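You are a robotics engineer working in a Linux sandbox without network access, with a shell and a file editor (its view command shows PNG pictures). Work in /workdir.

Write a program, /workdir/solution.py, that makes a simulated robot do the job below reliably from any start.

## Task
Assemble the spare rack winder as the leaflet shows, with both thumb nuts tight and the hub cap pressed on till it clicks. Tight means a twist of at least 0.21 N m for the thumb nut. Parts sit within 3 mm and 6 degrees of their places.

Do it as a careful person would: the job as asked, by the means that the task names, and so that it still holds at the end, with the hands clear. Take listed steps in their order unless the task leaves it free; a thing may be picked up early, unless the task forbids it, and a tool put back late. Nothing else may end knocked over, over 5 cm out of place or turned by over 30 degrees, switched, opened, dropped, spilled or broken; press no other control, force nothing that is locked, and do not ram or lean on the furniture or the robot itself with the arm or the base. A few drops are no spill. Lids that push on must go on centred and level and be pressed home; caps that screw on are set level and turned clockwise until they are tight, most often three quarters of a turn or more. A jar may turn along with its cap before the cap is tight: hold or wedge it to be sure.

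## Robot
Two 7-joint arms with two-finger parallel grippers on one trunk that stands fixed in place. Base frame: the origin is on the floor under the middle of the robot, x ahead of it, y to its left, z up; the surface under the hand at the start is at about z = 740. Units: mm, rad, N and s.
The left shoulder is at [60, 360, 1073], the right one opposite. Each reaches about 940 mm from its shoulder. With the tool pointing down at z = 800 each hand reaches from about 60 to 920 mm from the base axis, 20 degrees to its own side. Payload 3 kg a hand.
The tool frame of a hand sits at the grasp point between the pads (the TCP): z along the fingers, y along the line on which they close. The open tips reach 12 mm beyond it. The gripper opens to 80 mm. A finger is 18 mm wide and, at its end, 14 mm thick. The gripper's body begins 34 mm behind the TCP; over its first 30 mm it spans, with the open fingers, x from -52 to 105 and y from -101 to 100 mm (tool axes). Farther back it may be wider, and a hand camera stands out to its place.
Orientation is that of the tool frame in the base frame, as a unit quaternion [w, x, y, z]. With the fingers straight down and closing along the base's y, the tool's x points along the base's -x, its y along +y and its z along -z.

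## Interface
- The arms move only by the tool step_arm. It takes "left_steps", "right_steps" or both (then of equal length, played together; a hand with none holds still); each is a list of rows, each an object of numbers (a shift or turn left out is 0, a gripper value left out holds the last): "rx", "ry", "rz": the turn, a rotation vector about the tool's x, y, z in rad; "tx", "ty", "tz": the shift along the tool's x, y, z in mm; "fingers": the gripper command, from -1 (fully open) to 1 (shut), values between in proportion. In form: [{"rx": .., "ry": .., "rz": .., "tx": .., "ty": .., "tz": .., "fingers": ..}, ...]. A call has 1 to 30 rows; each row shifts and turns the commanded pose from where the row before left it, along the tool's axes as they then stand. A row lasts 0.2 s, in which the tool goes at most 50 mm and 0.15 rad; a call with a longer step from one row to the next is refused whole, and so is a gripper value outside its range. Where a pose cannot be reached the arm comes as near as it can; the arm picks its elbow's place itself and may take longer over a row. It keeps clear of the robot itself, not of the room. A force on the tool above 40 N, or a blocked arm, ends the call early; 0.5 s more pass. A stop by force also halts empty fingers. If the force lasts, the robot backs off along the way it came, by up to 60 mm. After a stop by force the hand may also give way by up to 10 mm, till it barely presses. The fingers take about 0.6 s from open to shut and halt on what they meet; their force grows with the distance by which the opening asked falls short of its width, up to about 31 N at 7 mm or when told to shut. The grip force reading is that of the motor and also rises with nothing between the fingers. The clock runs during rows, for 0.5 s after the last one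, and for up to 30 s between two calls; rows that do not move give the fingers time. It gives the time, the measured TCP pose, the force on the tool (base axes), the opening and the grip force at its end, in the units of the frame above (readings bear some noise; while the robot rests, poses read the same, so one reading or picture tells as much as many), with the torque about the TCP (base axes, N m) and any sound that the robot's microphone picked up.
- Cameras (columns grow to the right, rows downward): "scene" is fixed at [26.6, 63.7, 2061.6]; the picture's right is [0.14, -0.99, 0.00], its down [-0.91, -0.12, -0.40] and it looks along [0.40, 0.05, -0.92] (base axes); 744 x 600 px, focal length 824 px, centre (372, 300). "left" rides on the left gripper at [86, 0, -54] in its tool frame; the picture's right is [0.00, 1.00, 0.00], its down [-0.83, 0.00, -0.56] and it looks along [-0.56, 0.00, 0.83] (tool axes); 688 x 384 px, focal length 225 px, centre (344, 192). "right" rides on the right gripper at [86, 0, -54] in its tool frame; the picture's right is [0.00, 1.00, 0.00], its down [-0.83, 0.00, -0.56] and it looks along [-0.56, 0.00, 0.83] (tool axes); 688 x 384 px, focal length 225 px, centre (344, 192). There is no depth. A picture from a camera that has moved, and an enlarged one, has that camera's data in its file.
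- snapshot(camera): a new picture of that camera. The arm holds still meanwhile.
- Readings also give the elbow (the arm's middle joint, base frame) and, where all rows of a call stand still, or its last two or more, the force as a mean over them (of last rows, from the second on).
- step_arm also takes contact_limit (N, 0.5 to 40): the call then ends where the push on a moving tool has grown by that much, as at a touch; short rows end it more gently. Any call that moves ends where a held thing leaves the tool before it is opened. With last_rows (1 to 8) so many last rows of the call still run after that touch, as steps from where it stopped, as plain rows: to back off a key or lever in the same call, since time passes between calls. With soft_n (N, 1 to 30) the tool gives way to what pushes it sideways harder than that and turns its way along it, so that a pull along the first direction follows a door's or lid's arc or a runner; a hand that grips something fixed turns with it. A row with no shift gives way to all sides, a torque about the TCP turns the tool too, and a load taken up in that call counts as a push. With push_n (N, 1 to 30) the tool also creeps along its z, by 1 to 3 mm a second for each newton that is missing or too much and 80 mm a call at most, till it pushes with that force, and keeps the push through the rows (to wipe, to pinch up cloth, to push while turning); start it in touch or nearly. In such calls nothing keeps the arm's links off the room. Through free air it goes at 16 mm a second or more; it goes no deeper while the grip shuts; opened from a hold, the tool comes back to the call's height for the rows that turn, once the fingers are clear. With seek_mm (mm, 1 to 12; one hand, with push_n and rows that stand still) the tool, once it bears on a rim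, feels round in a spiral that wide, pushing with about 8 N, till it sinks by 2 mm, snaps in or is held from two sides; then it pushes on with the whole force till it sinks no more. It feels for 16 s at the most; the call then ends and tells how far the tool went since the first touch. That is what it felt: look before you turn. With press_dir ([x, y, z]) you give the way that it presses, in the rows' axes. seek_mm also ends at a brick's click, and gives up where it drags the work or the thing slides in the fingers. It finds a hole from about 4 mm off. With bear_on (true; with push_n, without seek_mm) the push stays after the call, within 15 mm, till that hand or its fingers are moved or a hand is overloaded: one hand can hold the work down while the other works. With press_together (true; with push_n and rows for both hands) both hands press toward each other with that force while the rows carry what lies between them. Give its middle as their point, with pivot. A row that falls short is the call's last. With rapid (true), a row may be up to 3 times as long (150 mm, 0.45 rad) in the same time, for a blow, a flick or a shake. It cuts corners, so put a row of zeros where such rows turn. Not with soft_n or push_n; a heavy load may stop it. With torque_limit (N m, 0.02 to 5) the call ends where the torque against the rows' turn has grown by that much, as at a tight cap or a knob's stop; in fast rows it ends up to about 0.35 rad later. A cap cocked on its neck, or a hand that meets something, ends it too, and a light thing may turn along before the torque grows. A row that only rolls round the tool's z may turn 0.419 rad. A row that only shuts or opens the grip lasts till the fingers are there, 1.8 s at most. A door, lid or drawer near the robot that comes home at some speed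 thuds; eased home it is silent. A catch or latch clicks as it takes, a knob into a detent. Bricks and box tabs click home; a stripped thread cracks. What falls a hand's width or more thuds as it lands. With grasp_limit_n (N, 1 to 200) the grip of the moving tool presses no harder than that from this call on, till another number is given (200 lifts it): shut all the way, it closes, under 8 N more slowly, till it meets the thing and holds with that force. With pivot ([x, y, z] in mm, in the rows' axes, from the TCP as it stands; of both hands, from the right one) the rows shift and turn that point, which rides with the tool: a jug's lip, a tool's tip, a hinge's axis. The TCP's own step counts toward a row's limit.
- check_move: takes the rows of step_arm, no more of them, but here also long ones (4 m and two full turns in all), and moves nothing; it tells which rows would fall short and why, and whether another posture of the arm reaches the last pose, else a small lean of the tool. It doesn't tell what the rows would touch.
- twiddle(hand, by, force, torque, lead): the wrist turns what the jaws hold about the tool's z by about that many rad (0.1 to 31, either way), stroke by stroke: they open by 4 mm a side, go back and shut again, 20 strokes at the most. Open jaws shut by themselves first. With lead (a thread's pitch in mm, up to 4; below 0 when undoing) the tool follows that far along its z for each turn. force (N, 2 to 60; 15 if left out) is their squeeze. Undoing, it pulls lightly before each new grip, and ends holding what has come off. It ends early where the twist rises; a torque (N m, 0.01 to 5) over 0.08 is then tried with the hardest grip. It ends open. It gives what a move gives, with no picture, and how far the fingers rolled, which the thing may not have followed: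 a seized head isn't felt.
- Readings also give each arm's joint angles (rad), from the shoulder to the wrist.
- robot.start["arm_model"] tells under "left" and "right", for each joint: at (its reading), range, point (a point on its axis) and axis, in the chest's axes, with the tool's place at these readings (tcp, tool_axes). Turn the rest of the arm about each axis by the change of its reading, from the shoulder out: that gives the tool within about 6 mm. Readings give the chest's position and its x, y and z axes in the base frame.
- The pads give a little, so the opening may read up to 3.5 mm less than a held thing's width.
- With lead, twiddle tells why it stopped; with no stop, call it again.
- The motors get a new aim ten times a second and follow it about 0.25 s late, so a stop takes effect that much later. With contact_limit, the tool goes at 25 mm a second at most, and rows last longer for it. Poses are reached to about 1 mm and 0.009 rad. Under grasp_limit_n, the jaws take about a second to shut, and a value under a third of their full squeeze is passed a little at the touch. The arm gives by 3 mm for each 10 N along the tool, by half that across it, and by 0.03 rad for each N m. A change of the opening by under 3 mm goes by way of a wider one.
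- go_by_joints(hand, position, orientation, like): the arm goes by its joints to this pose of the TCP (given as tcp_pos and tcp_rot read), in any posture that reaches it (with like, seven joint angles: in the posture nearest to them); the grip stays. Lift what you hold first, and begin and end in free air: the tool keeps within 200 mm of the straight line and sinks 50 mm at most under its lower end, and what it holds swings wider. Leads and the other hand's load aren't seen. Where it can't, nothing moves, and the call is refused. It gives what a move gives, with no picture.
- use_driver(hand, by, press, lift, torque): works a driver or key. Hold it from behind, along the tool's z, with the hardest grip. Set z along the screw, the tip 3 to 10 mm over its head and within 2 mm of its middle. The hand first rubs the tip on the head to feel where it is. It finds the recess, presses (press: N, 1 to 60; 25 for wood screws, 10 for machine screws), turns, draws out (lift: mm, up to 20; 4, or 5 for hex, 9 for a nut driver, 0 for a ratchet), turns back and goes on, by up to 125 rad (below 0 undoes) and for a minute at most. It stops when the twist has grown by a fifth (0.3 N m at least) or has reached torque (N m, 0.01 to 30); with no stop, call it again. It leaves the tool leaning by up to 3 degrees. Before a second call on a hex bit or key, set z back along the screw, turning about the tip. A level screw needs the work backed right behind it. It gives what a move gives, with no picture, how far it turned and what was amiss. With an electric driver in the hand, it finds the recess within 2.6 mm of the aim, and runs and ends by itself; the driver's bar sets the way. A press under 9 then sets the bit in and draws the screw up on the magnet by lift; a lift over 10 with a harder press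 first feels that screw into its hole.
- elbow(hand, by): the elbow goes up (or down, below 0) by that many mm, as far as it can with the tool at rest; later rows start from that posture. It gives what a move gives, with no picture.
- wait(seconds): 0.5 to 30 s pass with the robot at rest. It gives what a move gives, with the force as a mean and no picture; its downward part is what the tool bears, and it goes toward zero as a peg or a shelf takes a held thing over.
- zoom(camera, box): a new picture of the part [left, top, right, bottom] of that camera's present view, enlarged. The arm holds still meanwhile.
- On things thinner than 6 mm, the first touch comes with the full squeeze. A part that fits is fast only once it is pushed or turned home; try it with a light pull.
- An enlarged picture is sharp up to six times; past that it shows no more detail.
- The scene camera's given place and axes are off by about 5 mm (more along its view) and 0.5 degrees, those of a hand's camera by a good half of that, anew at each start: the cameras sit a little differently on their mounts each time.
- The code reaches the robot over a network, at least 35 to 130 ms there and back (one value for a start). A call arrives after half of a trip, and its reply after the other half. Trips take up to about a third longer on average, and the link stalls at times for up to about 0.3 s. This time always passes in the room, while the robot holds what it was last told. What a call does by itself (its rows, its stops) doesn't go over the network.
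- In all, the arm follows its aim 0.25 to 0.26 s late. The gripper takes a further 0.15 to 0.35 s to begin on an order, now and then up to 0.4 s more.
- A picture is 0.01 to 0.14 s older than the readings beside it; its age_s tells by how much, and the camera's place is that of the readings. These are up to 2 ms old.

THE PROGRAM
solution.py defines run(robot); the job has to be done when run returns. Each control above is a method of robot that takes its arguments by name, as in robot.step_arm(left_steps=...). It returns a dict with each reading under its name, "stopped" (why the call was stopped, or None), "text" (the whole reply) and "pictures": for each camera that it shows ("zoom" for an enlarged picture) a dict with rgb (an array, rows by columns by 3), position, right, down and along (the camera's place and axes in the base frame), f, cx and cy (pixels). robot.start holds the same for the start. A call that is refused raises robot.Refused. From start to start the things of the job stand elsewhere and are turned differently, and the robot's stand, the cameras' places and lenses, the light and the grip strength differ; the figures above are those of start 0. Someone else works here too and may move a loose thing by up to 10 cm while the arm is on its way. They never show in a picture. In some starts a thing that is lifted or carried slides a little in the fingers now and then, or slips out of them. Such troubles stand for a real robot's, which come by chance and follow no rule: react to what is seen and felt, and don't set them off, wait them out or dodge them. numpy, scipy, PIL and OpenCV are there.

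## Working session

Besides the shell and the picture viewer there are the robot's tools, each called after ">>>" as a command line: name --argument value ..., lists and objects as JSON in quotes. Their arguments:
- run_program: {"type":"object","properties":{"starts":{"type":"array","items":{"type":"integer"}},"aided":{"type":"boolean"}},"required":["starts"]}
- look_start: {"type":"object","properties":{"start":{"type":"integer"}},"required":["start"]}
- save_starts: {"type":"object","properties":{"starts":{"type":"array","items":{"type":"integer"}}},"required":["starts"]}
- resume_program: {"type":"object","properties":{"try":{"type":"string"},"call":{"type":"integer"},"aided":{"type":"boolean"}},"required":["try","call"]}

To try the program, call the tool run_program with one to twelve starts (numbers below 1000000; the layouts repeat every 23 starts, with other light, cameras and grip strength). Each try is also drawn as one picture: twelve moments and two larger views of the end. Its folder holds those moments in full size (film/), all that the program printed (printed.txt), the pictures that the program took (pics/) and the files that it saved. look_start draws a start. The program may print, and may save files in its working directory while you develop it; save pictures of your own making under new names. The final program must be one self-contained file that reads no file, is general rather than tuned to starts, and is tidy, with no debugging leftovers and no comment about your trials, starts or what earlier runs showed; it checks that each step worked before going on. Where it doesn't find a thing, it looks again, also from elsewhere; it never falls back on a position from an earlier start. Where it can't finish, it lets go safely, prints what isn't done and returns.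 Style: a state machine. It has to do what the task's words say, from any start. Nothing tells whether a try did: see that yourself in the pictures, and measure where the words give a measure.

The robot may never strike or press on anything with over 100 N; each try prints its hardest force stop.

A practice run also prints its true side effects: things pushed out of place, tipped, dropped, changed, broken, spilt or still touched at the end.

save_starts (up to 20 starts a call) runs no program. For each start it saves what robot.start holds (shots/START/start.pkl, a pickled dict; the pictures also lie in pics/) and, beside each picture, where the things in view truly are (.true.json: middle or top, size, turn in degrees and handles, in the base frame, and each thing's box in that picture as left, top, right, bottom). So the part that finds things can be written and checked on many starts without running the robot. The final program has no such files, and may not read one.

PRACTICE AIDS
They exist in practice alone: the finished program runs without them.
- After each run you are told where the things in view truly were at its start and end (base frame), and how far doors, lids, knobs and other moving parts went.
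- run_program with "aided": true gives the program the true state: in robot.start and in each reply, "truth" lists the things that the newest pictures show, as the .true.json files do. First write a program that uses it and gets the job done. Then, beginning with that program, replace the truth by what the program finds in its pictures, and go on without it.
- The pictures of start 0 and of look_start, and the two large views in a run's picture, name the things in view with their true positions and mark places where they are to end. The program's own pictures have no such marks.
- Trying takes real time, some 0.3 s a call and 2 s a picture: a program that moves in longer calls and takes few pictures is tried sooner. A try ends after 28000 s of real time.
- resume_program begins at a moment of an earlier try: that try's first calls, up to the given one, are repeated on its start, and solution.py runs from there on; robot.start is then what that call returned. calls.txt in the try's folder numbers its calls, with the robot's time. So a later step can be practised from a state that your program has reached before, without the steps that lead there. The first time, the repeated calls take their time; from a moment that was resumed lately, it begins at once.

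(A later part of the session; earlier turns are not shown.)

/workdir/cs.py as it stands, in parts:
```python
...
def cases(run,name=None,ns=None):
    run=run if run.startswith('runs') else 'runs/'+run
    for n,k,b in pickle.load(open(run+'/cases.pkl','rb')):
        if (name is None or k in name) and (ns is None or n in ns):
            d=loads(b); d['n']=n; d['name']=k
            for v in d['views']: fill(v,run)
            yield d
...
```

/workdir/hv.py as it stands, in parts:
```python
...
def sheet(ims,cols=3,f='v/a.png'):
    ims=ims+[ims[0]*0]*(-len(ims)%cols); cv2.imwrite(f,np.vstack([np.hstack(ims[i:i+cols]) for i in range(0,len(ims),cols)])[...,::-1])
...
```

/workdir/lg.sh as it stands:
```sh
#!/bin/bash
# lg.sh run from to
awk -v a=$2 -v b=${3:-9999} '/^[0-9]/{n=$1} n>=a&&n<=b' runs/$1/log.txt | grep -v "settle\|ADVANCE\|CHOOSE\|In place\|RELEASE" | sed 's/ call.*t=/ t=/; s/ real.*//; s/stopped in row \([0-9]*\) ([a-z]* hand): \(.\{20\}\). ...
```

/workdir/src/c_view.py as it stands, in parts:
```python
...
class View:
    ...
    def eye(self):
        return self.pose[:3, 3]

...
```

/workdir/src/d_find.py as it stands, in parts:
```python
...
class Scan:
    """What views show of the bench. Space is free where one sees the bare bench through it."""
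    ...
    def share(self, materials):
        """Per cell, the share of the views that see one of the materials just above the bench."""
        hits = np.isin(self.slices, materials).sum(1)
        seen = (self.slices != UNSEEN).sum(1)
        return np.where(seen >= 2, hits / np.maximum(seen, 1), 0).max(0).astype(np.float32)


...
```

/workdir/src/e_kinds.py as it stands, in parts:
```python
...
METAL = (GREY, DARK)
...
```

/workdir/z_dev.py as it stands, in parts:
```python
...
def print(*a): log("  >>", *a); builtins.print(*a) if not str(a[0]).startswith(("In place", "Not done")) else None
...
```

>>> run_program --starts '[2,4,7,9,12,14,22,8,10,13,15,6]'

```text
start 2: the program ran to its end; ended at 1307 s after 765 calls; force stops 0; side effects: none; picture: runs/021_start2/film.png
truly, at the start (base frame, mm): wire drum middle [527.0, 287.0, 754.0], turned -46.0 degrees; wire drum middle [406.0, 176.0, 747.0], turned -83.0 degrees; large gear middle [756.0, 298.0, 758.0], turned 134.0 degrees; ratchet wheel middle [652.0, 111.0, 762.0], turned -20.0 degrees; small gear middle [552.0, 214.0, 759.0], turned 153.0 degrees; pawl middle [520.0, -77.0, 750.0], turned -46.0 degrees; spacer sleeve middle [723.0, -402.0, 773.0], turned 116.0 degrees; spacer sleeve middle [479.0, -368.0, 764.0], turned 11.0 degrees; cover plate middle [713.0, -290.0, 761.0], turned -90.0 degrees; crank handle middle [522.0, -291.0, 754.0], turned 5.0 degrees; thumb nut middle [731.0, 40.0, 747.0], turned 145.0 degrees; thumb nut middle [823.0, -288.0, 747.0], turned 163.0 degrees; hub cap middle [545.0, -237.0, 757.0], turned -11.0 degrees; beige parts board middle [643.0, -290.0, 755.0], turned -90.0 degrees; green parts board middle [643.0, 230.0, 744.0], turned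 -90.0 degrees; yellow t-shirt middle [706.0, -534.0, 776.0]
truly, at the end (base frame, mm): wire drum middle [622.0, -14.0, 755.0], turned -122.0 degrees; wire drum middle [622.0, -14.0, 769.0], turned -115.0 degrees; large gear middle [622.0, -14.0, 785.0], turned -8.0 degrees; ratchet wheel middle [622.0, -58.0, 761.0], turned -26.0 degrees; small gear middle [622.0, -59.0, 784.0], turned 135.0 degrees; pawl middle [595.0, -73.0, 758.0], turned -110.0 degrees; spacer sleeve middle [621.0, -105.0, 772.0], turned -16.0 degrees; spacer sleeve middle [623.0, 38.0, 772.0], turned 63.0 degrees; cover plate middle [622.0, -34.0, 799.0], turned -91.0 degrees; crank handle middle [647.0, -90.0, 837.0], turned -52.0 degrees; thumb nut middle [623.0, 38.0, 811.0], turned 127.0 degrees; thumb nut middle [621.0, -106.0, 811.0], turned 159.0 degrees; hub cap middle [622.0, -59.0, 842.0], turned 3.0 degrees; red t-shirt middle [690.0, 474.0, 776.0]; yellow t-shirt middle [706.0, -534.0, 776.0]; white wash tub middle [698.0, 478.0, 762.0], turned 90.0 degrees
The thumb nut does not show under the hand.
The thumb nut is not where it seemed to be.
The crank handle did not go on.
The crank handle did not go on.
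The crank handle did not go on.
The crank handle did not go on.
relocate: the wall plate does not show
The crank handle did not go on.
end: left 0 states 190 calls 765 real 2766 cpu 329

start 4: the program ran to its end; ended at 1172 s after 655 calls; force stops 0; side effects: none; picture: runs/021_start4/film.png
truly, at the start (base frame, mm): wire drum middle [521.0, 248.0, 753.0], turned 47.0 degrees; wire drum middle [426.0, 159.0, 747.0], turned -163.0 degrees; large gear middle [668.0, 255.0, 758.0], turned 6.0 degrees; ratchet wheel middle [492.0, 7.0, 753.0], turned -174.0 degrees; small gear middle [761.0, -37.0, 750.0], turned 73.0 degrees; pawl middle [741.0, 226.0, 759.0], turned 151.0 degrees; spacer sleeve middle [490.0, -391.0, 764.0], turned -149.0 degrees; spacer sleeve middle [490.0, -213.0, 764.0], turned -180.0 degrees; cover plate middle [713.0, -290.0, 761.0], turned -90.0 degrees; crank handle middle [719.0, -100.0, 749.0], turned -73.0 degrees; thumb nut middle [501.0, -92.0, 747.0], turned -99.0 degrees; thumb nut middle [453.0, -441.0, 747.0], turned -160.0 degrees; hub cap middle [495.0, -410.0, 750.0], turned -93.0 degrees; winder wall plate middle [618.0, -30.0, 792.0], turned -90.0 degrees; beige parts board middle [643.0, -290.0, 755.0], turned -90.0 degrees; green parts board middle [643.0, 230.0, 744.0], turned -90.0 degrees
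truly, at the end (base frame, mm): wire drum middle [620.0, -8.0, 755.0], turned -28.0 degrees; wire drum middle [619.0, -8.0, 769.0], turned 168.0 degrees; large gear middle [619.0, -8.0, 785.0], turned -24.0 degrees; ratchet wheel middle [619.0, -53.0, 761.0], turned 166.0 degrees; small gear middle [619.0, -53.0, 784.0], turned 84.0 degrees; pawl middle [593.0, -68.0, 758.0], turned -109.0 degrees; spacer sleeve middle [619.0, -100.0, 772.0], turned -124.0 degrees; spacer sleeve middle [619.0, 43.0, 772.0], turned -168.0 degrees; cover plate middle [619.0, -28.0, 799.0], turned -90.0 degrees; crank handle middle [645.0, -84.0, 837.0], turned -49.0 degrees; thumb nut middle [619.0, 44.0, 811.0], turned -123.0 degrees; thumb nut middle [619.0, -100.0, 811.0], turned -147.0 degrees; hub cap middle [619.0, -53.0, 842.0], turned 163.0 degrees; red t-shirt middle [690.0, 474.0, 776.0]; yellow t-shirt middle [706.0, -534.0, 776.0]; blue wash tub middle [698.0, -538.0, 762.0], turned 90.0 degrees
end: left 0 states 175 calls 655 real 2412 cpu 291

start 7: the program ran to its end; ended at 1347 s after 723 calls; force stops 0; side effects: none; picture: runs/021_start7/film.png
truly, at the start (base frame, mm): wire drum middle [750.0, 252.0, 756.0], turned 136.0 degrees; wire drum middle [587.0, 320.0, 747.0], turned 113.0 degrees; large gear middle [918.0, 382.0, 749.0], turned -142.0 degrees; ratchet wheel middle [581.0, 21.0, 753.0], turned 133.0 degrees; small gear middle [602.0, 155.0, 750.0], turned -153.0 degrees; pawl middle [828.0, 182.0, 745.0], turned -3.0 degrees; spacer sleeve middle [831.0, 79.0, 764.0], turned 90.0 degrees; spacer sleeve middle [599.0, -68.0, 764.0], turned 161.0 degrees; cover plate middle [813.0, -190.0, 761.0], turned -90.0 degrees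; crank handle middle [619.0, -225.0, 754.0], turned 36.0 degrees; thumb nut middle [674.0, -78.0, 756.0], turned -67.0 degrees; thumb nut middle [775.0, -71.0, 756.0], turned 92.0 degrees; hub cap middle [759.0, -204.0, 757.0], turned -99.0 degrees; beige parts board middle [743.0, -190.0, 755.0], turned -90.0 degrees; yellow t-shirt middle [806.0, -434.0, 776.0]; green parts board middle [743.0, 330.0, 744.0], turned -90.0 degrees
truly, at the end (base frame, mm): wire drum middle [717.0, 90.0, 769.0], turned 107.0 degrees; wire drum middle [716.0, 90.0, 755.0], turned 57.0 degrees; large gear middle [716.0, 90.0, 785.0], turned 163.0 degrees; ratchet wheel middle [716.0, 45.0, 761.0], turned 136.0 degrees; small gear middle [716.0, 45.0, 784.0], turned -169.0 degrees; pawl middle [689.0, 30.0, 758.0], turned -109.0 degrees; spacer sleeve middle [717.0, 141.0, 772.0], turned 38.0 degrees; spacer sleeve middle [715.0, -2.0, 772.0], turned -141.0 degrees; cover plate middle [716.0, 69.0, 799.0], turned -90.0 degrees; crank handle middle [742.0, 14.0, 837.0], turned -49.0 degrees; thumb nut middle [715.0, -2.0, 811.0], turned -88.0 degrees; thumb nut middle [717.0, 142.0, 811.0], turned 30.0 degrees; hub cap middle [716.0, 45.0, 842.0], turned -83.0 degrees
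The pawl is pushed to where it can be gripped.
The large gear is pushed to where it can be gripped.
The large gear is pushed to where it can be gripped.
end: left 0 states 179 calls 723 real 2797 cpu 322

start 9: the program ran to its end; ended at 1187 s after 684 calls; force stops 0; side effects: none; picture: runs/021_start9/film.png
truly, at the start (base frame, mm): wire drum middle [513.0, 139.0, 747.0], turned -51.0 degrees; wire drum middle [648.0, 297.0, 756.0], turned 61.0 degrees; large gear middle [793.0, 308.0, 758.0], turned -90.0 degrees; ratchet wheel middle [829.0, 29.0, 753.0], turned -175.0 degrees; small gear middle [628.0, -6.0, 750.0], turned -123.0 degrees; pawl middle [792.0, 190.0, 759.0], turned 159.0 degrees; spacer sleeve middle [664.0, -168.0, 773.0], turned 99.0 degrees; spacer sleeve middle [606.0, -291.0, 764.0], turned -69.0 degrees; cover plate middle [813.0, -290.0, 761.0], turned -90.0 degrees; crank handle middle [612.0, -199.0, 754.0], turned 1.0 degrees; thumb nut middle [755.0, -179.0, 756.0], turned -14.0 degrees; thumb nut middle [613.0, -129.0, 747.0], turned -8.0 degrees; hub cap middle [698.0, -212.0, 757.0], turned -85.0 degrees; green parts board middle [743.0, 230.0, 744.0], turned -90.0 degrees; winder wall plate middle [718.0, -30.0, 792.0], turned -90.0 degrees; beige parts board middle [743.0, -290.0, 755.0], turned -90.0 degrees
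truly, at the end (base frame, mm): wire drum middle [716.0, -11.0, 769.0], turned -57.0 degrees; wire drum middle [716.0, -11.0, 755.0], turned 44.0 degrees; large gear middle [716.0, -11.0, 785.0], turned 132.0 degrees; ratchet wheel middle [716.0, -55.0, 761.0], turned -180.0 degrees; small gear middle [715.0, -55.0, 784.0], turned -148.0 degrees; pawl middle [689.0, -70.0, 758.0], turned -111.0 degrees; spacer sleeve middle [718.0, 41.0, 772.0], turned 115.0 degrees; spacer sleeve middle [714.0, -102.0, 772.0], turned -53.0 degrees; cover plate middle [715.0, -31.0, 799.0], turned -91.0 degrees; crank handle middle [740.0, -87.0, 837.0], turned -52.0 degrees; thumb nut middle [715.0, -102.0, 811.0], turned -38.0 degrees; thumb nut middle [718.0, 42.0, 811.0], turned -37.0 degrees; hub cap middle [716.0, -55.0, 842.0], turned -69.0 degrees
The small gear does not show under the hand.
The small gear is not where it seemed to be.
end: left 0 states 169 calls 684 real 2516 cpu 263

start 12: the program ran to its end; ended at 1328 s after 705 calls; force stops 0; side effects: none; picture: runs/021_start12/film.png
truly, at the start (base frame, mm): wire drum middle [786.0, 322.0, 756.0], turned 83.0 degrees; wire drum middle [586.0, 344.0, 747.0], turned -95.0 degrees; large gear middle [883.0, 456.0, 755.0], turned 95.0 degrees; ratchet wheel middle [834.0, 177.0, 753.0], turned -121.0 degrees; small gear middle [843.0, 382.0, 759.0], turned -64.0 degrees; pawl middle [834.0, 53.0, 750.0], turned -39.0 degrees; spacer sleeve middle [588.0, 118.0, 764.0], turned -78.0 degrees; spacer sleeve middle [604.0, -140.0, 748.0], turned -92.0 degrees; cover plate middle [813.0, -140.0, 761.0], turned -90.0 degrees; crank handle middle [738.0, -79.0, 784.0], turned -90.0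 degrees; thumb nut middle [621.0, -68.0, 749.0], turned -134.0 degrees; thumb nut middle [829.0, -21.0, 756.0], turned -30.0 degrees; hub cap middle [558.0, -156.0, 748.0], turned -15.0 degrees; green parts board middle [747.0, 373.0, 744.0], turned -90.0 degrees; beige parts board middle [743.0, -140.0, 755.0], turned -90.0 degrees; winder wall plate middle [718.0, 120.0, 792.0], turned -90.0 degrees
truly, at the end (base frame, mm): wire drum middle [718.0, 142.0, 755.0], turned 128.0 degrees; wire drum middle [718.0, 142.0, 769.0], turned 125.0 degrees; large gear middle [718.0, 142.0, 785.0], turned 2.0 degrees; ratchet wheel middle [718.0, 96.0, 761.0], turned -134.0 degrees; small gear middle [718.0, 97.0, 784.0], turned -83.0 degrees; pawl middle [691.0, 82.0, 758.0], turned -108.0 degrees; spacer sleeve middle [719.0, 193.0, 772.0], turned -49.0 degrees; spacer sleeve middle [718.0, 50.0, 772.0], turned 159.0 degrees; cover plate middle [717.0, 121.0, 799.0], turned -90.0 degrees; crank handle middle [743.0, 65.0, 837.0], turned -51.0 degrees; thumb nut middle [718.0, 50.0, 811.0], turned -142.0 degrees; thumb nut middle [718.0, 194.0, 811.0], turned 16.0 degrees; hub cap middle [718.0, 97.0, 842.0], turned 8.0 degrees
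The wire drum does not show under the hand.
The wire drum is not where it seemed to be.
carry: the left arm was stopped: stopped in row 21 (left hand): the held thing left the tool; the commanded pose is now the measured one
The wire drum has slipped out of the fingers.
The wire drum on the axle does not show.
The large gear is pushed to where it can be gripped.
grasp: the left arm fell short
end: left 0 states 181 calls 705 real 2835 cpu 439

start 14: the program ran to its end; ended at 1198 s after 681 calls; force stops 0; side effects: none; picture: runs/021_start14/film.png
truly, at the start (base frame, mm): wire drum middle [545.0, 274.0, 747.0], turned 25.0 degrees; wire drum middle [563.0, 382.0, 747.0], turned -96.0 degrees; large gear middle [848.0, 374.0, 758.0], turned 101.0 degrees; ratchet wheel middle [686.0, 343.0, 762.0], turned -173.0 degrees; small gear middle [575.0, 144.0, 750.0], turned -144.0 degrees; pawl middle [835.0, 73.0, 750.0], turned 167.0 degrees; spacer sleeve middle [665.0, -162.0, 773.0], turned -40.0 degrees; spacer sleeve middle [675.0, -200.0, 773.0], turned 26.0 degrees; cover plate middle [813.0, -190.0, 761.0], turned -90.0 degrees; crank handle middle [608.0, 53.0, 750.0], turned -58.0 degrees; thumb nut middle [726.0, -236.0, 756.0], turned -26.0 degrees; thumb nut middle [582.0, -79.0, 747.0], turned -100.0 degrees; hub cap middle [822.0, -12.0, 748.0], turned -171.0 degrees; beige parts board middle [743.0, -190.0, 755.0], turned -90.0 degrees; winder wall plate middle [718.0, 70.0, 792.0], turned -90.0 degrees; green parts board middle [743.0, 330.0, 744.0], turned -90.0 degrees
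truly, at the end (base frame, mm): wire drum middle [719.0, 93.0, 769.0], turned -4.0 degrees; wire drum middle [719.0, 93.0, 755.0], turned -124.0 degrees; large gear middle [718.0, 93.0, 785.0], turned 81.0 degrees; ratchet wheel middle [720.0, 48.0, 761.0], turned 167.0 degrees; small gear middle [720.0, 48.0, 784.0], turned -148.0 degrees; pawl middle [693.0, 32.0, 758.0], turned -108.0 degrees; spacer sleeve middle [717.0, 145.0, 772.0], turned -27.0 degrees; spacer sleeve middle [720.0, 1.0, 772.0], turned 14.0 degrees; cover plate middle [719.0, 73.0, 799.0], turned -89.0 degrees; crank handle middle [746.0, 17.0, 837.0], turned -49.0 degrees; thumb nut middle [721.0, 1.0, 811.0], turned -35.0 degrees; thumb nut middle [717.0, 145.0, 811.0], turned -102.0 degrees; hub cap middle [720.0, 48.0, 842.0], turned -161.0 degrees
The hub cap is moved to a free spot first.
The crank handle did not go on.
end: left 0 states 175 calls 681 real 2525 cpu 290

start 22: the program ran to its end; ended at 1281 s after 671 calls; force stops 0; side effects: none; picture: runs/021_start22/film.png
truly, at the start (base frame, mm): wire drum middle [673.0, 249.0, 756.0], turned 152.0 degrees; wire drum middle [480.0, 153.0, 747.0], turned 160.0 degrees; large gear middle [596.0, 384.0, 758.0], turned 159.0 degrees; ratchet wheel middle [477.0, 67.0, 753.0], turned -125.0 degrees; small gear middle [521.0, 307.0, 754.0], turned -159.0 degrees; pawl middle [776.0, 304.0, 745.0], turned 111.0 degrees; spacer sleeve middle [480.0, 14.0, 764.0], turned -128.0 degrees; spacer sleeve middle [450.0, -179.0, 764.0], turned -23.0 degrees; cover plate middle [713.0, -190.0, 761.0], turned -90.0 degrees; crank handle middle [584.0, -289.0, 758.0], turned 12.0 degrees; thumb nut middle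 [728.0, 110.0, 747.0], turned 135.0 degrees; thumb nut middle [736.0, 42.0, 747.0], turned 5.0 degrees; hub cap middle [537.0, -201.0, 757.0], turned 13.0 degrees; beige parts board middle [643.0, -190.0, 755.0], turned -90.0 degrees; green parts board middle [643.0, 330.0, 744.0], turned -90.0 degrees; winder wall plate middle [618.0, 70.0, 792.0], turned -90.0 degrees
truly, at the end (base frame, mm): wire drum middle [617.0, 91.0, 755.0], turned 141.0 degrees; wire drum middle [617.0, 91.0, 769.0], turned 146.0 degrees; large gear middle [617.0, 91.0, 785.0], turned 131.0 degrees; ratchet wheel middle [617.0, 47.0, 761.0], turned -134.0 degrees; small gear middle [617.0, 47.0, 784.0], turned -179.0 degrees; pawl middle [590.0, 31.0, 758.0], turned -108.0 degrees; spacer sleeve middle [617.0, 143.0, 772.0], turned -97.0 degrees; spacer sleeve middle [617.0, 0.0, 772.0], turned 14.0 degrees; cover plate middle [616.0, 71.0, 799.0], turned -90.0 degrees; crank handle middle [641.0, 15.0, 837.0], turned -52.0 degrees; thumb nut middle [617.0, 143.0, 811.0], turned 111.0 degrees; thumb nut middle [617.0, -1.0, 811.0], turned -42.0 degrees; hub cap middle [617.0, 46.0, 842.0], turned 34.0 degrees; red t-shirt middle [690.0, 574.0, 776.0]; yellow t-shirt middle [706.0, -434.0, 776.0]; white wash tub middle [698.0, 578.0, 762.0], turned 90.0 degrees
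end: left 0 states 176 calls 671 real 2717 cpu 328

start 8: the program ran to its end; ended at 1042 s after 592 calls; force stops 0; side effects: none; picture: runs/021_start8/film.png
truly, at the start (base frame, mm): wire drum middle [536.0, 196.0, 756.0], turned -10.0 degrees; wire drum middle [749.0, 189.0, 756.0], turned 12.0 degrees; large gear middle [734.0, 349.0, 758.0], turned 7.0 degrees; ratchet wheel middle [475.0, 94.0, 753.0], turned -144.0 degrees; small gear middle [739.0, -20.0, 750.0], turned -92.0 degrees; pawl middle [551.0, 293.0, 759.0], turned 108.0 degrees; spacer sleeve middle [517.0, -16.0, 764.0], turned 146.0 degrees; spacer sleeve middle [743.0, -61.0, 764.0], turned -169.0 degrees; cover plate middle [713.0, -240.0, 761.0], turned -90.0 degrees; crank handle middle [585.0, -332.0, 758.0], turned -165.0 degrees; thumb nut middle [601.0, -140.0, 756.0], turned 37.0 degrees; thumb nut middle [499.0, 34.0, 747.0], turned 175.0 degrees; hub cap middle [452.0, -164.0, 748.0], turned 30.0 degrees; green parts board middle [643.0, 280.0, 744.0], turned -90.0 degrees; beige parts board middle [643.0, -240.0, 755.0], turned -90.0 degrees; winder wall plate middle [618.0, 20.0, 792.0], turned -90.0 degrees
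truly, at the end (base frame, mm): wire drum middle [618.0, 38.0, 755.0], turned -21.0 degrees; wire drum middle [618.0, 39.0, 769.0], turned -63.0 degrees; large gear middle [618.0, 39.0, 785.0], turned -81.0 degrees; ratchet wheel middle [617.0, -7.0, 761.0], turned -150.0 degrees; small gear middle [617.0, -6.0, 784.0], turned -93.0 degrees; pawl middle [590.0, -21.0, 758.0], turned -107.0 degrees; spacer sleeve middle [619.0, 90.0, 772.0], turned 157.0 degrees; spacer sleeve middle [617.0, -54.0, 772.0], turned -156.0 degrees; cover plate middle [618.0, 19.0, 799.0], turned -91.0 degrees; crank handle middle [642.0, -38.0, 837.0], turned -51.0 degrees; thumb nut middle [617.0, -54.0, 811.0], turned 25.0 degrees; thumb nut middle [618.0, 90.0, 811.0], turned 157.0 degrees; hub cap middle [617.0, -7.0, 842.0], turned 37.0 degrees; red t-shirt middle [690.0, 524.0, 776.0]; yellow t-shirt middle [706.0, -484.0, 776.0]; white wash tub middle [698.0, 528.0, 762.0], turned 90.0 degrees
The crank handle did not go on.
end: left 0 states 162 calls 592 real 2301 cpu 265

start 10: the program ran to its end; ended at 1237 s after 679 calls; force stops 0; side effects: none; picture: runs/021_start10/film.png
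truly, at the start (base frame, mm): wire drum middle [668.0, 216.0, 756.0], turned 113.0 degrees; wire drum middle [536.0, 201.0, 747.0], turned -135.0 degrees; large gear middle [599.0, 314.0, 749.0], turned -36.0 degrees; ratchet wheel middle [580.0, 55.0, 753.0], turned 150.0 degrees; small gear middle [617.0, 114.0, 750.0], turned 40.0 degrees; pawl middle [805.0, -24.0, 750.0], turned 165.0 degrees; spacer sleeve middle [590.0, -210.0, 764.0], turned 62.0 degrees; spacer sleeve middle [588.0, -368.0, 764.0], turned -151.0 degrees; cover plate middle [813.0, -240.0, 761.0], turned -90.0 degrees; crank handle middle [736.0, -235.0, 758.0], turned 177.0 degrees; thumb nut middle [593.0, -129.0, 747.0], turned 78.0 degrees; thumb nut middle [876.0, -277.0, 747.0], turned -117.0 degrees; hub cap middle [641.0, 20.0, 748.0], turned -44.0 degrees; beige parts board middle [743.0, -240.0, 755.0], turned -90.0 degrees; winder wall plate middle [718.0, 20.0, 792.0], turned -90.0 degrees; green parts board middle [743.0, 280.0, 744.0], turned -90.0 degrees
truly, at the end (base frame, mm): wire drum middle [718.0, 42.0, 755.0], turned 96.0 degrees; wire drum middle [718.0, 43.0, 769.0], turned -106.0 degrees; large gear middle [718.0, 43.0, 785.0], turned -65.0 degrees; ratchet wheel middle [718.0, -2.0, 761.0], turned 135.0 degrees; small gear middle [718.0, -3.0, 784.0], turned 32.0 degrees; pawl middle [691.0, -17.0, 758.0], turned -109.0 degrees; spacer sleeve middle [718.0, 95.0, 772.0], turned 37.0 degrees; spacer sleeve middle [717.0, -49.0, 772.0], turned -134.0 degrees; cover plate middle [718.0, 22.0, 799.0], turned -91.0 degrees; crank handle middle [743.0, -34.0, 837.0], turned -51.0 degrees; thumb nut middle [719.0, 94.0, 811.0], turned 65.0 degrees; thumb nut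 middle [717.0, -50.0, 811.0], turned -123.0 degrees; hub cap middle [718.0, -3.0, 842.0], turned -44.0 degrees
The crank handle is moved to a free spot first.
The fingers did not close on the crank handle.
The crank handle did not go on.
The crank handle did not go on.
end: left 0 states 185 calls 679 real 2563 cpu 309

start 13: the program ran to its end; ended at 964 s after 395 calls; force stops 0; side effects: none; picture: runs/021_start13/film.png
truly, at the start (base frame, mm): wire drum middle [763.0, 433.0, 756.0], turned 155.0 degrees; wire drum middle [490.0, 435.0, 747.0], turned 100.0 degrees; large gear middle [553.0, 346.0, 754.0], turned 15.0 degrees; ratchet wheel middle [787.0, 165.0, 753.0], turned 105.0 degrees; small gear middle [858.0, 371.0, 750.0], turned -62.0 degrees; pawl middle [516.0, 279.0, 750.0], turned 175.0 degrees; spacer sleeve middle [855.0, -187.0, 764.0], turned -51.0 degrees; spacer sleeve middle [782.0, -253.0, 773.0], turned 83.0 degrees; cover plate middle [763.0, -140.0, 761.0], turned -90.0 degrees; crank handle middle [578.0, -164.0, 755.0], turned 163.0 degrees; thumb nut middle [769.0, 64.0, 747.0], turned 15.0 degrees; thumb nut middle [515.0, 186.0, 747.0], turned -63.0 degrees; hub cap middle [496.0, -235.0, 748.0], turned 179.0 degrees; beige parts board middle [693.0, -140.0, 755.0], turned -90.0 degrees; yellow t-shirt middle [756.0, -384.0, 776.0]; blue wash tub middle [748.0, -388.0, 762.0], turned 90.0 degrees
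truly, at the end (base frame, mm): wire drum middle [667.0, 141.0, 755.0], turned 33.0 degrees; wire drum middle [445.0, 486.0, 747.0], turned 95.0 degrees; large gear middle [553.0, 346.0, 754.0], turned 15.0 degrees; ratchet wheel middle [668.0, 96.0, 761.0], turned 92.0 degrees; small gear middle [858.0, 371.0, 750.0], turned -62.0 degrees; pawl middle [641.0, 80.0, 758.0], turned -108.0 degrees; spacer sleeve middle [855.0, -187.0, 764.0], turned -51.0 degrees; spacer sleeve middle [782.0, -253.0, 773.0], turned 83.0 degrees; cover plate middle [763.0, -140.0, 761.0], turned -90.0 degrees; crank handle middle [578.0, -164.0, 755.0], turned 163.0 degrees; thumb nut middle [769.0, 64.0, 747.0], turned 15.0 degrees; thumb nut middle [515.0, 186.0, 747.0], turned -63.0 degrees; hub cap middle [496.0, -235.0, 748.0], turned 179.0 degrees; green parts board middle [693.0, 380.0, 744.0], turned -90.0 degrees; red t-shirt middle [740.0, 624.0, 776.0]
carry: the left arm was stopped: stopped in row 16 (left hand): the held thing left the tool; the commanded pose is now the measured one
The pawl has slipped out of the fingers.
grasp: the left arm was stopped: stopped in row 4 (left hand): the held thing left the tool; the commanded pose is now the measured one
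The wire drum has slipped out of the fingers.
The wire drum is pushed to where it can be gripped.
The wire drum is not where it seemed to be.
end: left 13 states 70 calls 395 real 2290 cpu 652

start 15: the program ran to its end; ended at 1509 s after 768 calls; force stops 0; side effects: none; picture: runs/021_start15/film.png
truly, at the start (base frame, mm): wire drum middle [614.0, 301.0, 756.0], turned -94.0 degrees; wire drum middle [727.0, 194.0, 747.0], turned -137.0 degrees; large gear middle [698.0, 293.0, 758.0], turned -174.0 degrees; ratchet wheel middle [475.0, 252.0, 753.0], turned 49.0 degrees; small gear middle [521.0, 65.0, 750.0], turned -40.0 degrees; pawl middle [718.0, 362.0, 759.0], turned 34.0 degrees; spacer sleeve middle [762.0, -244.0, 764.0], turned 140.0 degrees; spacer sleeve middle [762.0, -168.0, 764.0], turned 107.0 degrees; cover plate middle [713.0, -140.0, 761.0], turned -90.0 degrees; crank handle middle [646.0, 17.0, 753.0], turned -166.0 degrees; thumb nut middle [449.0, -172.0, 747.0], turned -19.0 degrees; thumb nut middle [541.0, -31.0, 756.0], turned -13.0 degrees; hub cap middle [586.0, -57.0, 757.0], turned -76.0 degrees; beige parts board middle [643.0, -140.0, 755.0], turned -90.0 degrees; green parts board middle [643.0, 380.0, 744.0], turned -90.0 degrees; winder wall plate middle [618.0, 120.0, 792.0], turned -90.0 degrees
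truly, at the end (base frame, mm): wire drum middle [617.0, 140.0, 755.0], turned -67.0 degrees; wire drum middle [618.0, 141.0, 769.0], turned 179.0 degrees; large gear middle [617.0, 140.0, 785.0], turned 170.0 degrees; ratchet wheel middle [616.0, 96.0, 761.0], turned 43.0 degrees; small gear middle [617.0, 95.0, 784.0], turned -20.0 degrees; pawl middle [589.0, 81.0, 758.0], turned -108.0 degrees; spacer sleeve middle [615.0, 49.0, 772.0], turned -102.0 degrees; spacer sleeve middle [618.0, 192.0, 772.0], turned 125.0 degrees; cover plate middle [617.0, 120.0, 799.0], turned -91.0 degrees; crank handle middle [644.0, 17.0, 753.0], turned -166.0 degrees; thumb nut middle [616.0, 48.0, 811.0], turned -21.0 degrees; thumb nut middle [618.0, 192.0, 811.0], turned -10.0 degrees; hub cap middle [586.0, -57.0, 757.0], turned -76.0 degrees; green parts board middle [643.0, 380.0, 744.0], turned -90.0 degrees; red t-shirt middle [690.0, 624.0, 776.0]; yellow t-shirt middle [706.0, -384.0, 776.0]
carry: the left arm was stopped: stopped in row 8 (left hand): the held thing left the tool; the commanded pose is now the measured one
The thumb nut has slipped out of the fingers.
The thumb nut does not show under the hand.
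The thumb nut is not where it seemed to be.
The crank handle is not where it seemed to be.
end: left 4 states 155 calls 768 real 3373 cpu 865

start 6: the program ran to its end; ended at 1479 s after 803 calls; force stops 0; side effects: none; picture: runs/021_start6/film.png
truly, at the start (base frame, mm): wire drum middle [795.0, 453.0, 756.0], turned 120.0 degrees; wire drum middle [687.0, 446.0, 756.0], turned -99.0 degrees; large gear middle [483.0, 406.0, 749.0], turned -51.0 degrees; ratchet wheel middle [846.0, 375.0, 753.0], turned -130.0 degrees; small gear middle [649.0, 292.0, 759.0], turned 121.0 degrees; pawl middle [810.0, 128.0, 750.0], turned -57.0 degrees; spacer sleeve middle [553.0, -104.0, 748.0], turned 92.0 degrees; spacer sleeve middle [641.0, -116.0, 773.0], turned 67.0 degrees; cover plate middle [763.0, -140.0, 761.0], turned -90.0 degrees; crank handle middle [471.0, 148.0, 750.0], turned 40.0 degrees; thumb nut middle [516.0, 82.0, 747.0], turned 14.0 degrees; thumb nut middle [584.0, -217.0, 756.0], turned -82.0 degrees; hub cap middle [817.0, 37.0, 748.0], turned -71.0 degrees; green parts board middle [693.0, 380.0, 744.0], turned -90.0 degrees; winder wall plate middle [668.0, 120.0, 792.0], turned -90.0 degrees; beige parts board middle [693.0, -140.0, 755.0], turned -90.0 degrees
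truly, at the end (base frame, mm): wire drum middle [667.0, 137.0, 755.0], turned -31.0 degrees; wire drum middle [667.0, 136.0, 769.0], turned -96.0 degrees; large gear middle [667.0, 136.0, 785.0], turned -75.0 degrees; ratchet wheel middle [666.0, 91.0, 761.0], turned -153.0 degrees; small gear middle [666.0, 92.0, 784.0], turned 97.0 degrees; pawl middle [640.0, 77.0, 758.0], turned -110.0 degrees; spacer sleeve middle [668.0, 188.0, 772.0], turned 173.0 degrees; spacer sleeve middle [666.0, 45.0, 772.0], turned 110.0 degrees; cover plate middle [667.0, 116.0, 799.0], turned -90.0 degrees; crank handle middle [692.0, 61.0, 837.0], turned -50.0 degrees; thumb nut middle [667.0, 188.0, 811.0], turned -7.0 degrees; thumb nut middle [666.0, 44.0, 811.0], turned 97.0 degrees; hub cap middle [667.0, 91.0, 842.0], turned -67.0 degrees; green parts board middle [693.0, 380.0, 744.0], turned -90.0 degrees; red t-shirt middle [740.0, 624.0, 776.0]
carry: the thumb nut is no longer in the fingers
The thumb nut has slipped out of the fingers.
recover: the left arm was stopped: stopped in row 1 (left hand): the held thing left the tool; the commanded pose is now the measured one
carry: the left arm was stopped: stopped in row 13 (left hand): the held thing left the tool; the commanded pose is now the measured one
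The thumb nut has slipped out of the fingers.
carry: the thumb nut is no longer in the fingers
The thumb nut has slipped out of the fingers.
recover: the left arm was stopped: stopped in row 1 (left hand): the held thing left the tool; the commanded pose is now the measured one
The thumb nut does not show under the hand.
carry: the right arm was stopped: stopped in row 29 (right hand): the held thing left the tool; the commanded pose is now the measured one
The thumb nut has slipped out of the fingers.
end: left 0 states 195 calls 803 real 2837 cpu 355
```

```bash
cd /workdir; W=330 ./lg.sh 021_start13 40; echo; W=260 ./lg.sh 021_start15 138
```

```text
40 RECOVER [wire drum on the axle] t=402
 >> The wire drum has slipped out of the fingers.
41 SURVEY [wire drum on the axle] t=404
 found 83s gear [553 346] t8 1.09, drum [759 436] t2 1.02, cap [ 497 -235] t4 1.23, nut [770 64] t2 1.26, nut [516 186] t2 1.25, gear [858 370] t5 1.03, sleeve [ 855 -187] t2 1.09, drum [490 433] t13 0.77, handle [ 578 -161] t81 0.67 MISSING ['cover plate', 'spacer sleeve']
43 INSPECT [wire drum on the axle] t=444
 examine p209 wire drum [759.4 435.9 749.5] t[-0.8 0.9] y2.7 off 0.4 L0.75
44 PLAN [wire drum on the axle] t=487
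 grasp left c9 lean-12 op70 h0 [759. 435. 764.] tilt12 tw100 st599
45 GRASP [wire drum on the axle] t=487
 loose p212 [-0.5 -0.1] L0.63
46 CARRY [wire drum on the axle] t=502
 held p217 d [-1. 0.4 0.5] r [-0.2 -0.7 0.7] L0.65 op53.0
 placing c17 [667. 142. 812.] tilt11 tw-1 st533 part [668. 140.1 797.1] t[-0. -0.] y-120.0
47 ALIGN [wire drum on the axle] t=510
 held p220 d [-0.7 -0.3 0.7] r [ 0.5 0.1 -0.3] L0.57 op53.0
 plate p221 moved [0.1 0.2] yaw -90.07 m0.72
48 INSERT [wire drum on the axle] t=513
 at [-19.3 -0.1 58.3] t[-0.4 0.1] y-29.9 F [ 3.9 -4.2 0.2]
50 CHECK [wire drum on the axle] t=517
 plate p228 moved [-0.1 0.3] yaw -89.86 m0.76
 mounted p227 [-20. -0.1 7.8] t[-0. -0.] y-1.0 L0.61
53 INSPECT [wire drum on the axle] t=520
 examine p232 wire drum [490.6 434.6 740.2] t[-0.3 0.4] y3.2 off 2.8 L0.83
54 PLAN [wire drum on the axle] t=526
55 MAKE_ROOM [wire drum on the axle] t=526
 >> The wire drum is pushed to where it can be gripped.
56 INSPECT [wire drum on the axle] t=557
 examine p243 wire drum [491.6 364. 739. ] t[2.1 5.3] y2.5 off 1.8 L0.01
 >> The wire drum is not where it seemed to be.
57 SURVEY [wire drum on the axle] t=564
 found 84s gear [553 346] t8 1.11, cap [ 497 -235] t5 1.23, nut [769 64] t2 1.25, nut [515 186] t2 1.25, gear [858 371] t2 1.04, sleeve [ 855 -187] t2 1.08, handle [ 576 -165] t86 0.67 MISSING ['cover plate', 'spacer sleeve', 'wire drum']
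59 SURVEY [wire drum on the axle] t=607
 found 23s gear [553 346] t8 1.10, cap [ 496 -235] t7 1.21, nut [770 64] t3 1.25, nut [515 186] t1 1.28, gear [859 372] t7 0.99, sleeve [ 855 -187] t2 1.09, handle [ 578 -163] t86 0.93 MISSING ['cover plate', 'spacer sleeve', 'wire drum']
61 SURVEY [wire drum on the axle] t=676
 found 75s gear [553 346] t8 1.08, cap [ 497 -235] t5 1.23, nut [770 64] t2 1.25, nut [516 187] t3 1.24, gear [858 371] t4 1.04, sleeve [ 855 -187] t2 1.08, handle [ 578 -165] t91 0.65 MISSING ['cover plate', 'spacer sleeve', 'wire drum']
63 SURVEY [wire drum on the axle] t=739
 found 18s gear [553 347] t7 1.10, cap [ 497 -235] t7 1.22, nut [770 64] t2 1.26, nut [516 186] t2 1.25, gear [858 370] t4 1.02, sleeve [ 855 -187] t2 1.15, handle [ 578 -163] t85 0.95 MISSING ['cover plate', 'spacer sleeve', 'wire drum']
65 SURVEY [wire drum on the axle] t=805
 found 24s gear [554 346] t7 1.13, cap [ 496 -235] t4 1.23, nut [769 63] t2 1.24, nut [516 186] t3 1.24, gear [858 371] t2 1.02, sleeve [ 855 -187] t2 1.06, handle [ 577 -165] t95 0.73 MISSING ['cover plate', 'spacer sleeve', 'wire drum']
67 SURVEY [wire drum on the axle] t=865
 found 26s gear [553 346] t8 1.11, cap [ 497 -235] t2 1.23, nut [770 64] t2 1.24, nut [516 186] t2 1.27, gear [858 371] t1 1.05, sleeve [ 855 -187] t2 1.06, handle [ 577 -163] t89 0.76 MISSING ['cover plate', 'spacer sleeve', 'wire drum']
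69 LET_GO [wire drum on the axle] t=931
70 FINISH [wire drum on the axle] t=960
 >> Not done: wire drum on the axle.
 >> Not done: large gear on the axle.
 >> Not done: small gear on the shaft.
 >> Not done: spacer sleeve on the left stud.
 >> Not done: spacer sleeve on the right stud.
 >> Not done: cover plate on the sleeves.
 >> Not done: thumb nut on the left stud.
 >> Not done: thumb nut on the right stud.
 >> Not done: crank handle on the shaft.
 >> Not done: hub cap on the shaft.

138 CHECK [thumb nut on the right stud] t=1081
 plate p610 moved [-0.3 0.1] yaw -91.02 m0.82
 mounted p609 [72. 0. 62.9] t[-0. 0.] y3.4 L1.13
141 SURVEY [crank handle on the shaft] t=1083
 found 64s cap [586 -57] t3 1.26 MISSING ['crank handle']
143 SURVEY [crank handle on the shaft] t=1122
 found 78s cap [586 -57] t3 1.24 MISSING ['crank handle']
145 SURVEY [crank handle on the shaft] t=1186
 found 68s cap [586 -57] t3 1.26 MISSING ['crank handle']
147 SURVEY [crank handle on the shaft] t=1253
 found 79s cap [586 -57] t5 1.24 MISSING ['crank handle']
149 SURVEY [crank handle on the shaft] t=1318
 found 64s cap [586 -57] t5 1.25 MISSING ['crank handle']
151 SURVEY [crank handle on the shaft] t=1384
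 found 62s cap [586 -57] t6 1.25, handle [565 169] t7 0.61 MISSING []
153 INSPECT [crank handle on the shaft] t=1451
 examine p764 crank handle [578.3 206.3 732.1] t[-13.1 0.7] y-92.2 off 11.2 L0.35
 examine p766 crank handle [538.9 134.6 763.9] t98 y89.1 off 20.7 L0.26
 >> The crank handle is not where it seemed to be.
154 LET_GO [crank handle on the shaft] t=1495
155 FINISH [crank handle on the shaft] t=1504
 >> Not done: crank handle on the shaft.
 >> Not done: hub cap on the shaft.
```

View /workdir/runs/021_start13/film.png

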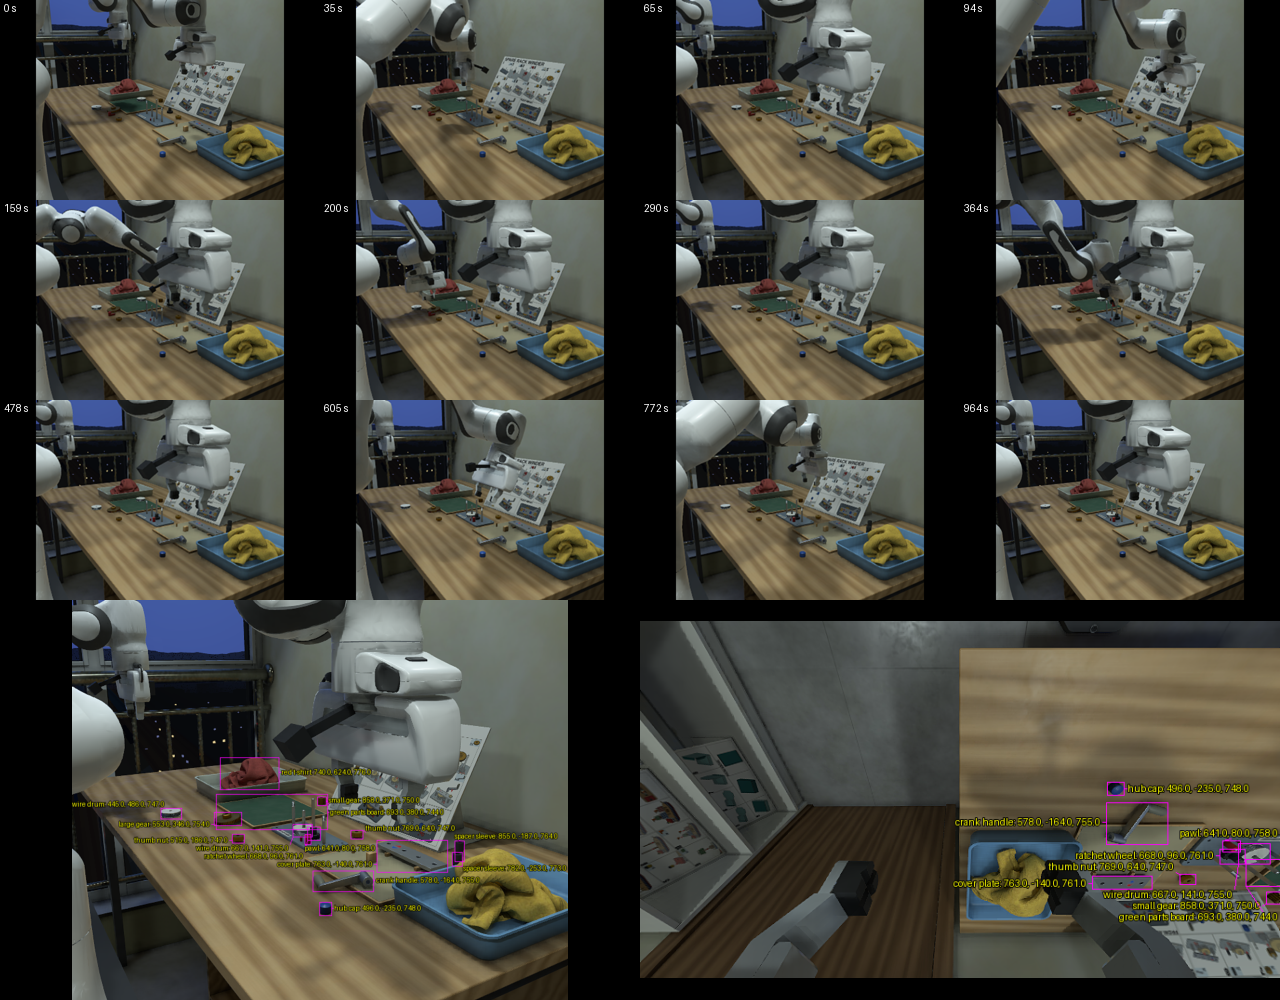

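```bash
cd /workdir && cat hv.py s2.py; grep -n "found" runs/021_start15/log.txt | head -4 | cut -c1-600; grep -n "found" runs/021_start13/log.txt | head -2 | cut -c1-600
```

```text
"""python hv.py run kind n1 n2 ... : draws the cases"""
from cs import *
def tile(v,items,size=(460,380)):
    im=draw(v,items); s=min(size[0]/im.shape[1],size[1]/im.shape[0]); im=cv2.resize(im,None,fx=s,fy=s,interpolation=cv2.INTER_AREA)
    out=np.zeros((size[1],size[0],3),np.uint8); out[:im.shape[0],:im.shape[1]]=im[:size[1],:size[0]]; cv2.putText(out,'p%d'%v.n,(5,18),0,0.6,(255,255,0),2); return out
def sheet(ims,cols=3,f='v/a.png'):
    ims=ims+[ims[0]*0]*(-len(ims)%cols); cv2.imwrite(f,np.vstack([np.hstack(ims[i:i+cols]) for i in range(0,len(ims),cols)])[...,::-1])
if __name__=='__main__':
    ims=[]; seen=set()
    for d in list(cases(sys.argv[1],sys.argv[2].split(','),[int(a) for a in sys.argv[3:]]))[::-1]:
        r=d['result']; it=[(PLATE,r[0])] if d['name']=='plate' else [t.body for t in r] if d['name']=='survey' else [(r.kind.shape,r.where)]
        for v in d['views'][::-1]:
            if v.n not in seen: seen.add(v.n); ims.append(tile(v,it))
    sheet(ims[::-1],4 if len(ims)>6 else 3)
from cs import *
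ALL=[s.kind for s in set(AGENDA)]
def line(F,t,wanted=ALL):
    miss=list(wanted); [miss.remove(f.kind) for f in F]
    return '%.0fs '%t+', '.join('%s %s t%.0f %.2f'%(f.kind.name.split()[-1],f.centre[:2].round().astype(int),tilt_of(f.where[:3,2]),f.likeness) for f in F if f.likeness<1.0 or 12<tilt_of(f.where[:3,2]))+' MISS %s'%[k.name for k in miss]
if __name__=='__main__':
  for r in sys.argv[1:]:
    for d in itertools.islice(cases(r,['survey']),3):
        t=time.time(); S=Scan(d['views']); job,_=ck(r,d['n']); b=job.bench
        taken=S.furniture & ~footprint(PLATE,b.plate,10)|out_of_reach()
        for shape,where in b.winder(): taken|=footprint(shape,where,4)
        print(r,d['n'],line(recognise(d['wanted'],S,taken),time.time()-t,d['wanted']),flush=True)
7:    found 93s plate [ 713 -140] t2 1.15, gear [698 293] t2 1.10, drum [614 301] t2 1.31, drum [727 194] t1 1.27, pawl [718 362] t5 1.09, cap [586 -57] t9 1.25, nut [ 449 -172] t1 1.30, nut [541 -31] t1 1.25, gear [521  65] t6 1.01, wheel [476 252] t2 1.03, sleeve [ 761 -168] t2 0.93, sleeve [ 762 -245] t1 0.79 MISSING ['crank handle']
315:    found 61s cap [586 -57] t4 1.26, nut [ 449 -172] t1 1.30 MISSING ['crank handle']
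330:    found 57s cap [586 -57] t2 1.25, nut [ 435 -249] t1 1.33 MISSING ['crank handle']
398:    found 64s cap [586 -57] t3 1.26 MISSING ['crank handle']
7:    found 98s gear [554 346] t8 1.10, drum [762 433] t2 1.04, pawl [516 278] t5 1.12, cap [ 497 -235] t4 1.22, nut [770  64] t2 1.25, nut [516 186] t2 1.27, gear [857 370] t6 1.02, wheel [788 165] t1 0.96, sleeve [ 855 -187] t2 1.07, drum [491 431] t0 0.68, handle [ 578 -161] t81 0.68 MISSING ['cover plate', 'spacer sleeve']
46:    found 89s gear [554 346] t8 1.10, drum [763 433] t2 1.06, cap [ 497 -235] t4 1.23, nut [769  64] t2 1.25, nut [515 186] t2 1.26, gear [859 371] t3 1.04, sleeve [ 855 -187] t2 1.07, pawl [599 299] t95 1.04, drum [490 431] t1 0.70, handle [ 578 -161] t83 0.68 MISSING ['cover plate', 'spacer sleeve']
```

```bash
cd /workdir && export OMP_NUM_THREADS=1 && cat > s3.py <<'EOF'
"""python s3.py run n v1 v2.. : survey views with labels, and the maps"""
from cs import *
from hv import sheet
LC=np.array([(150,100,50),(200,200,140),(0,160,0),(255,200,0),(255,0,0),(0,0,255),(255,255,255),(0,220,220),(255,0,255),(0,0,0),(90,90,120),(110,70,30)],np.uint8)
r,n=sys.argv[1],int(sys.argv[2])
d=next(cases(r,['survey'],[n])); S=Scan(d['views']); ims=[]
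for k in sys.argv[3:]:
    v=d['views'][int(k)]; ims+=[np.clip(255*(v.rgb/255.)**0.75,0,255).astype(np.uint8),LC[S.labels[int(k)]]]
    print(v.camera.wood)
sheet(ims,2)
m=S.share(METAL); im=np.dstack([m*255,np.clip((S.heights-740)*3,0,255),d['taken']*160]).astype(np.uint8)[::-1,::-1]
cv2.imwrite('v/b.png',cv2.resize(im,None,fx=2,fy=2,interpolation=cv2.INTER_NEAREST)[...,::-1])
EOF
python s3.py 021_start13 57 3 4 7; python -c "
from cs import *
for d in cases('021_start13',['survey'],[57]):
    for v in d['views']: print(v.n,v.eye.round())"
```

```text
[3.97 0.06 0.3 ]
[3.97 0.06 0.3 ]
[4.66 0.1  0.26]
245 [632. 232. 990.]
247 [ 631.  465. 1010.]
249 [ 631.  682. 1054.]
251 [ 463.  683. 1031.]
253 [ 463.  461. 1032.]
255 [ 466.  234. 1034.]
258 [635.  10. 988.]
260 [ 634. -218. 1004.]
262 [ 635. -440. 1003.]
264 [ 465. -441. 1027.]
266 [ 466. -217. 1027.]
268 [ 466.   12. 1027.]
```

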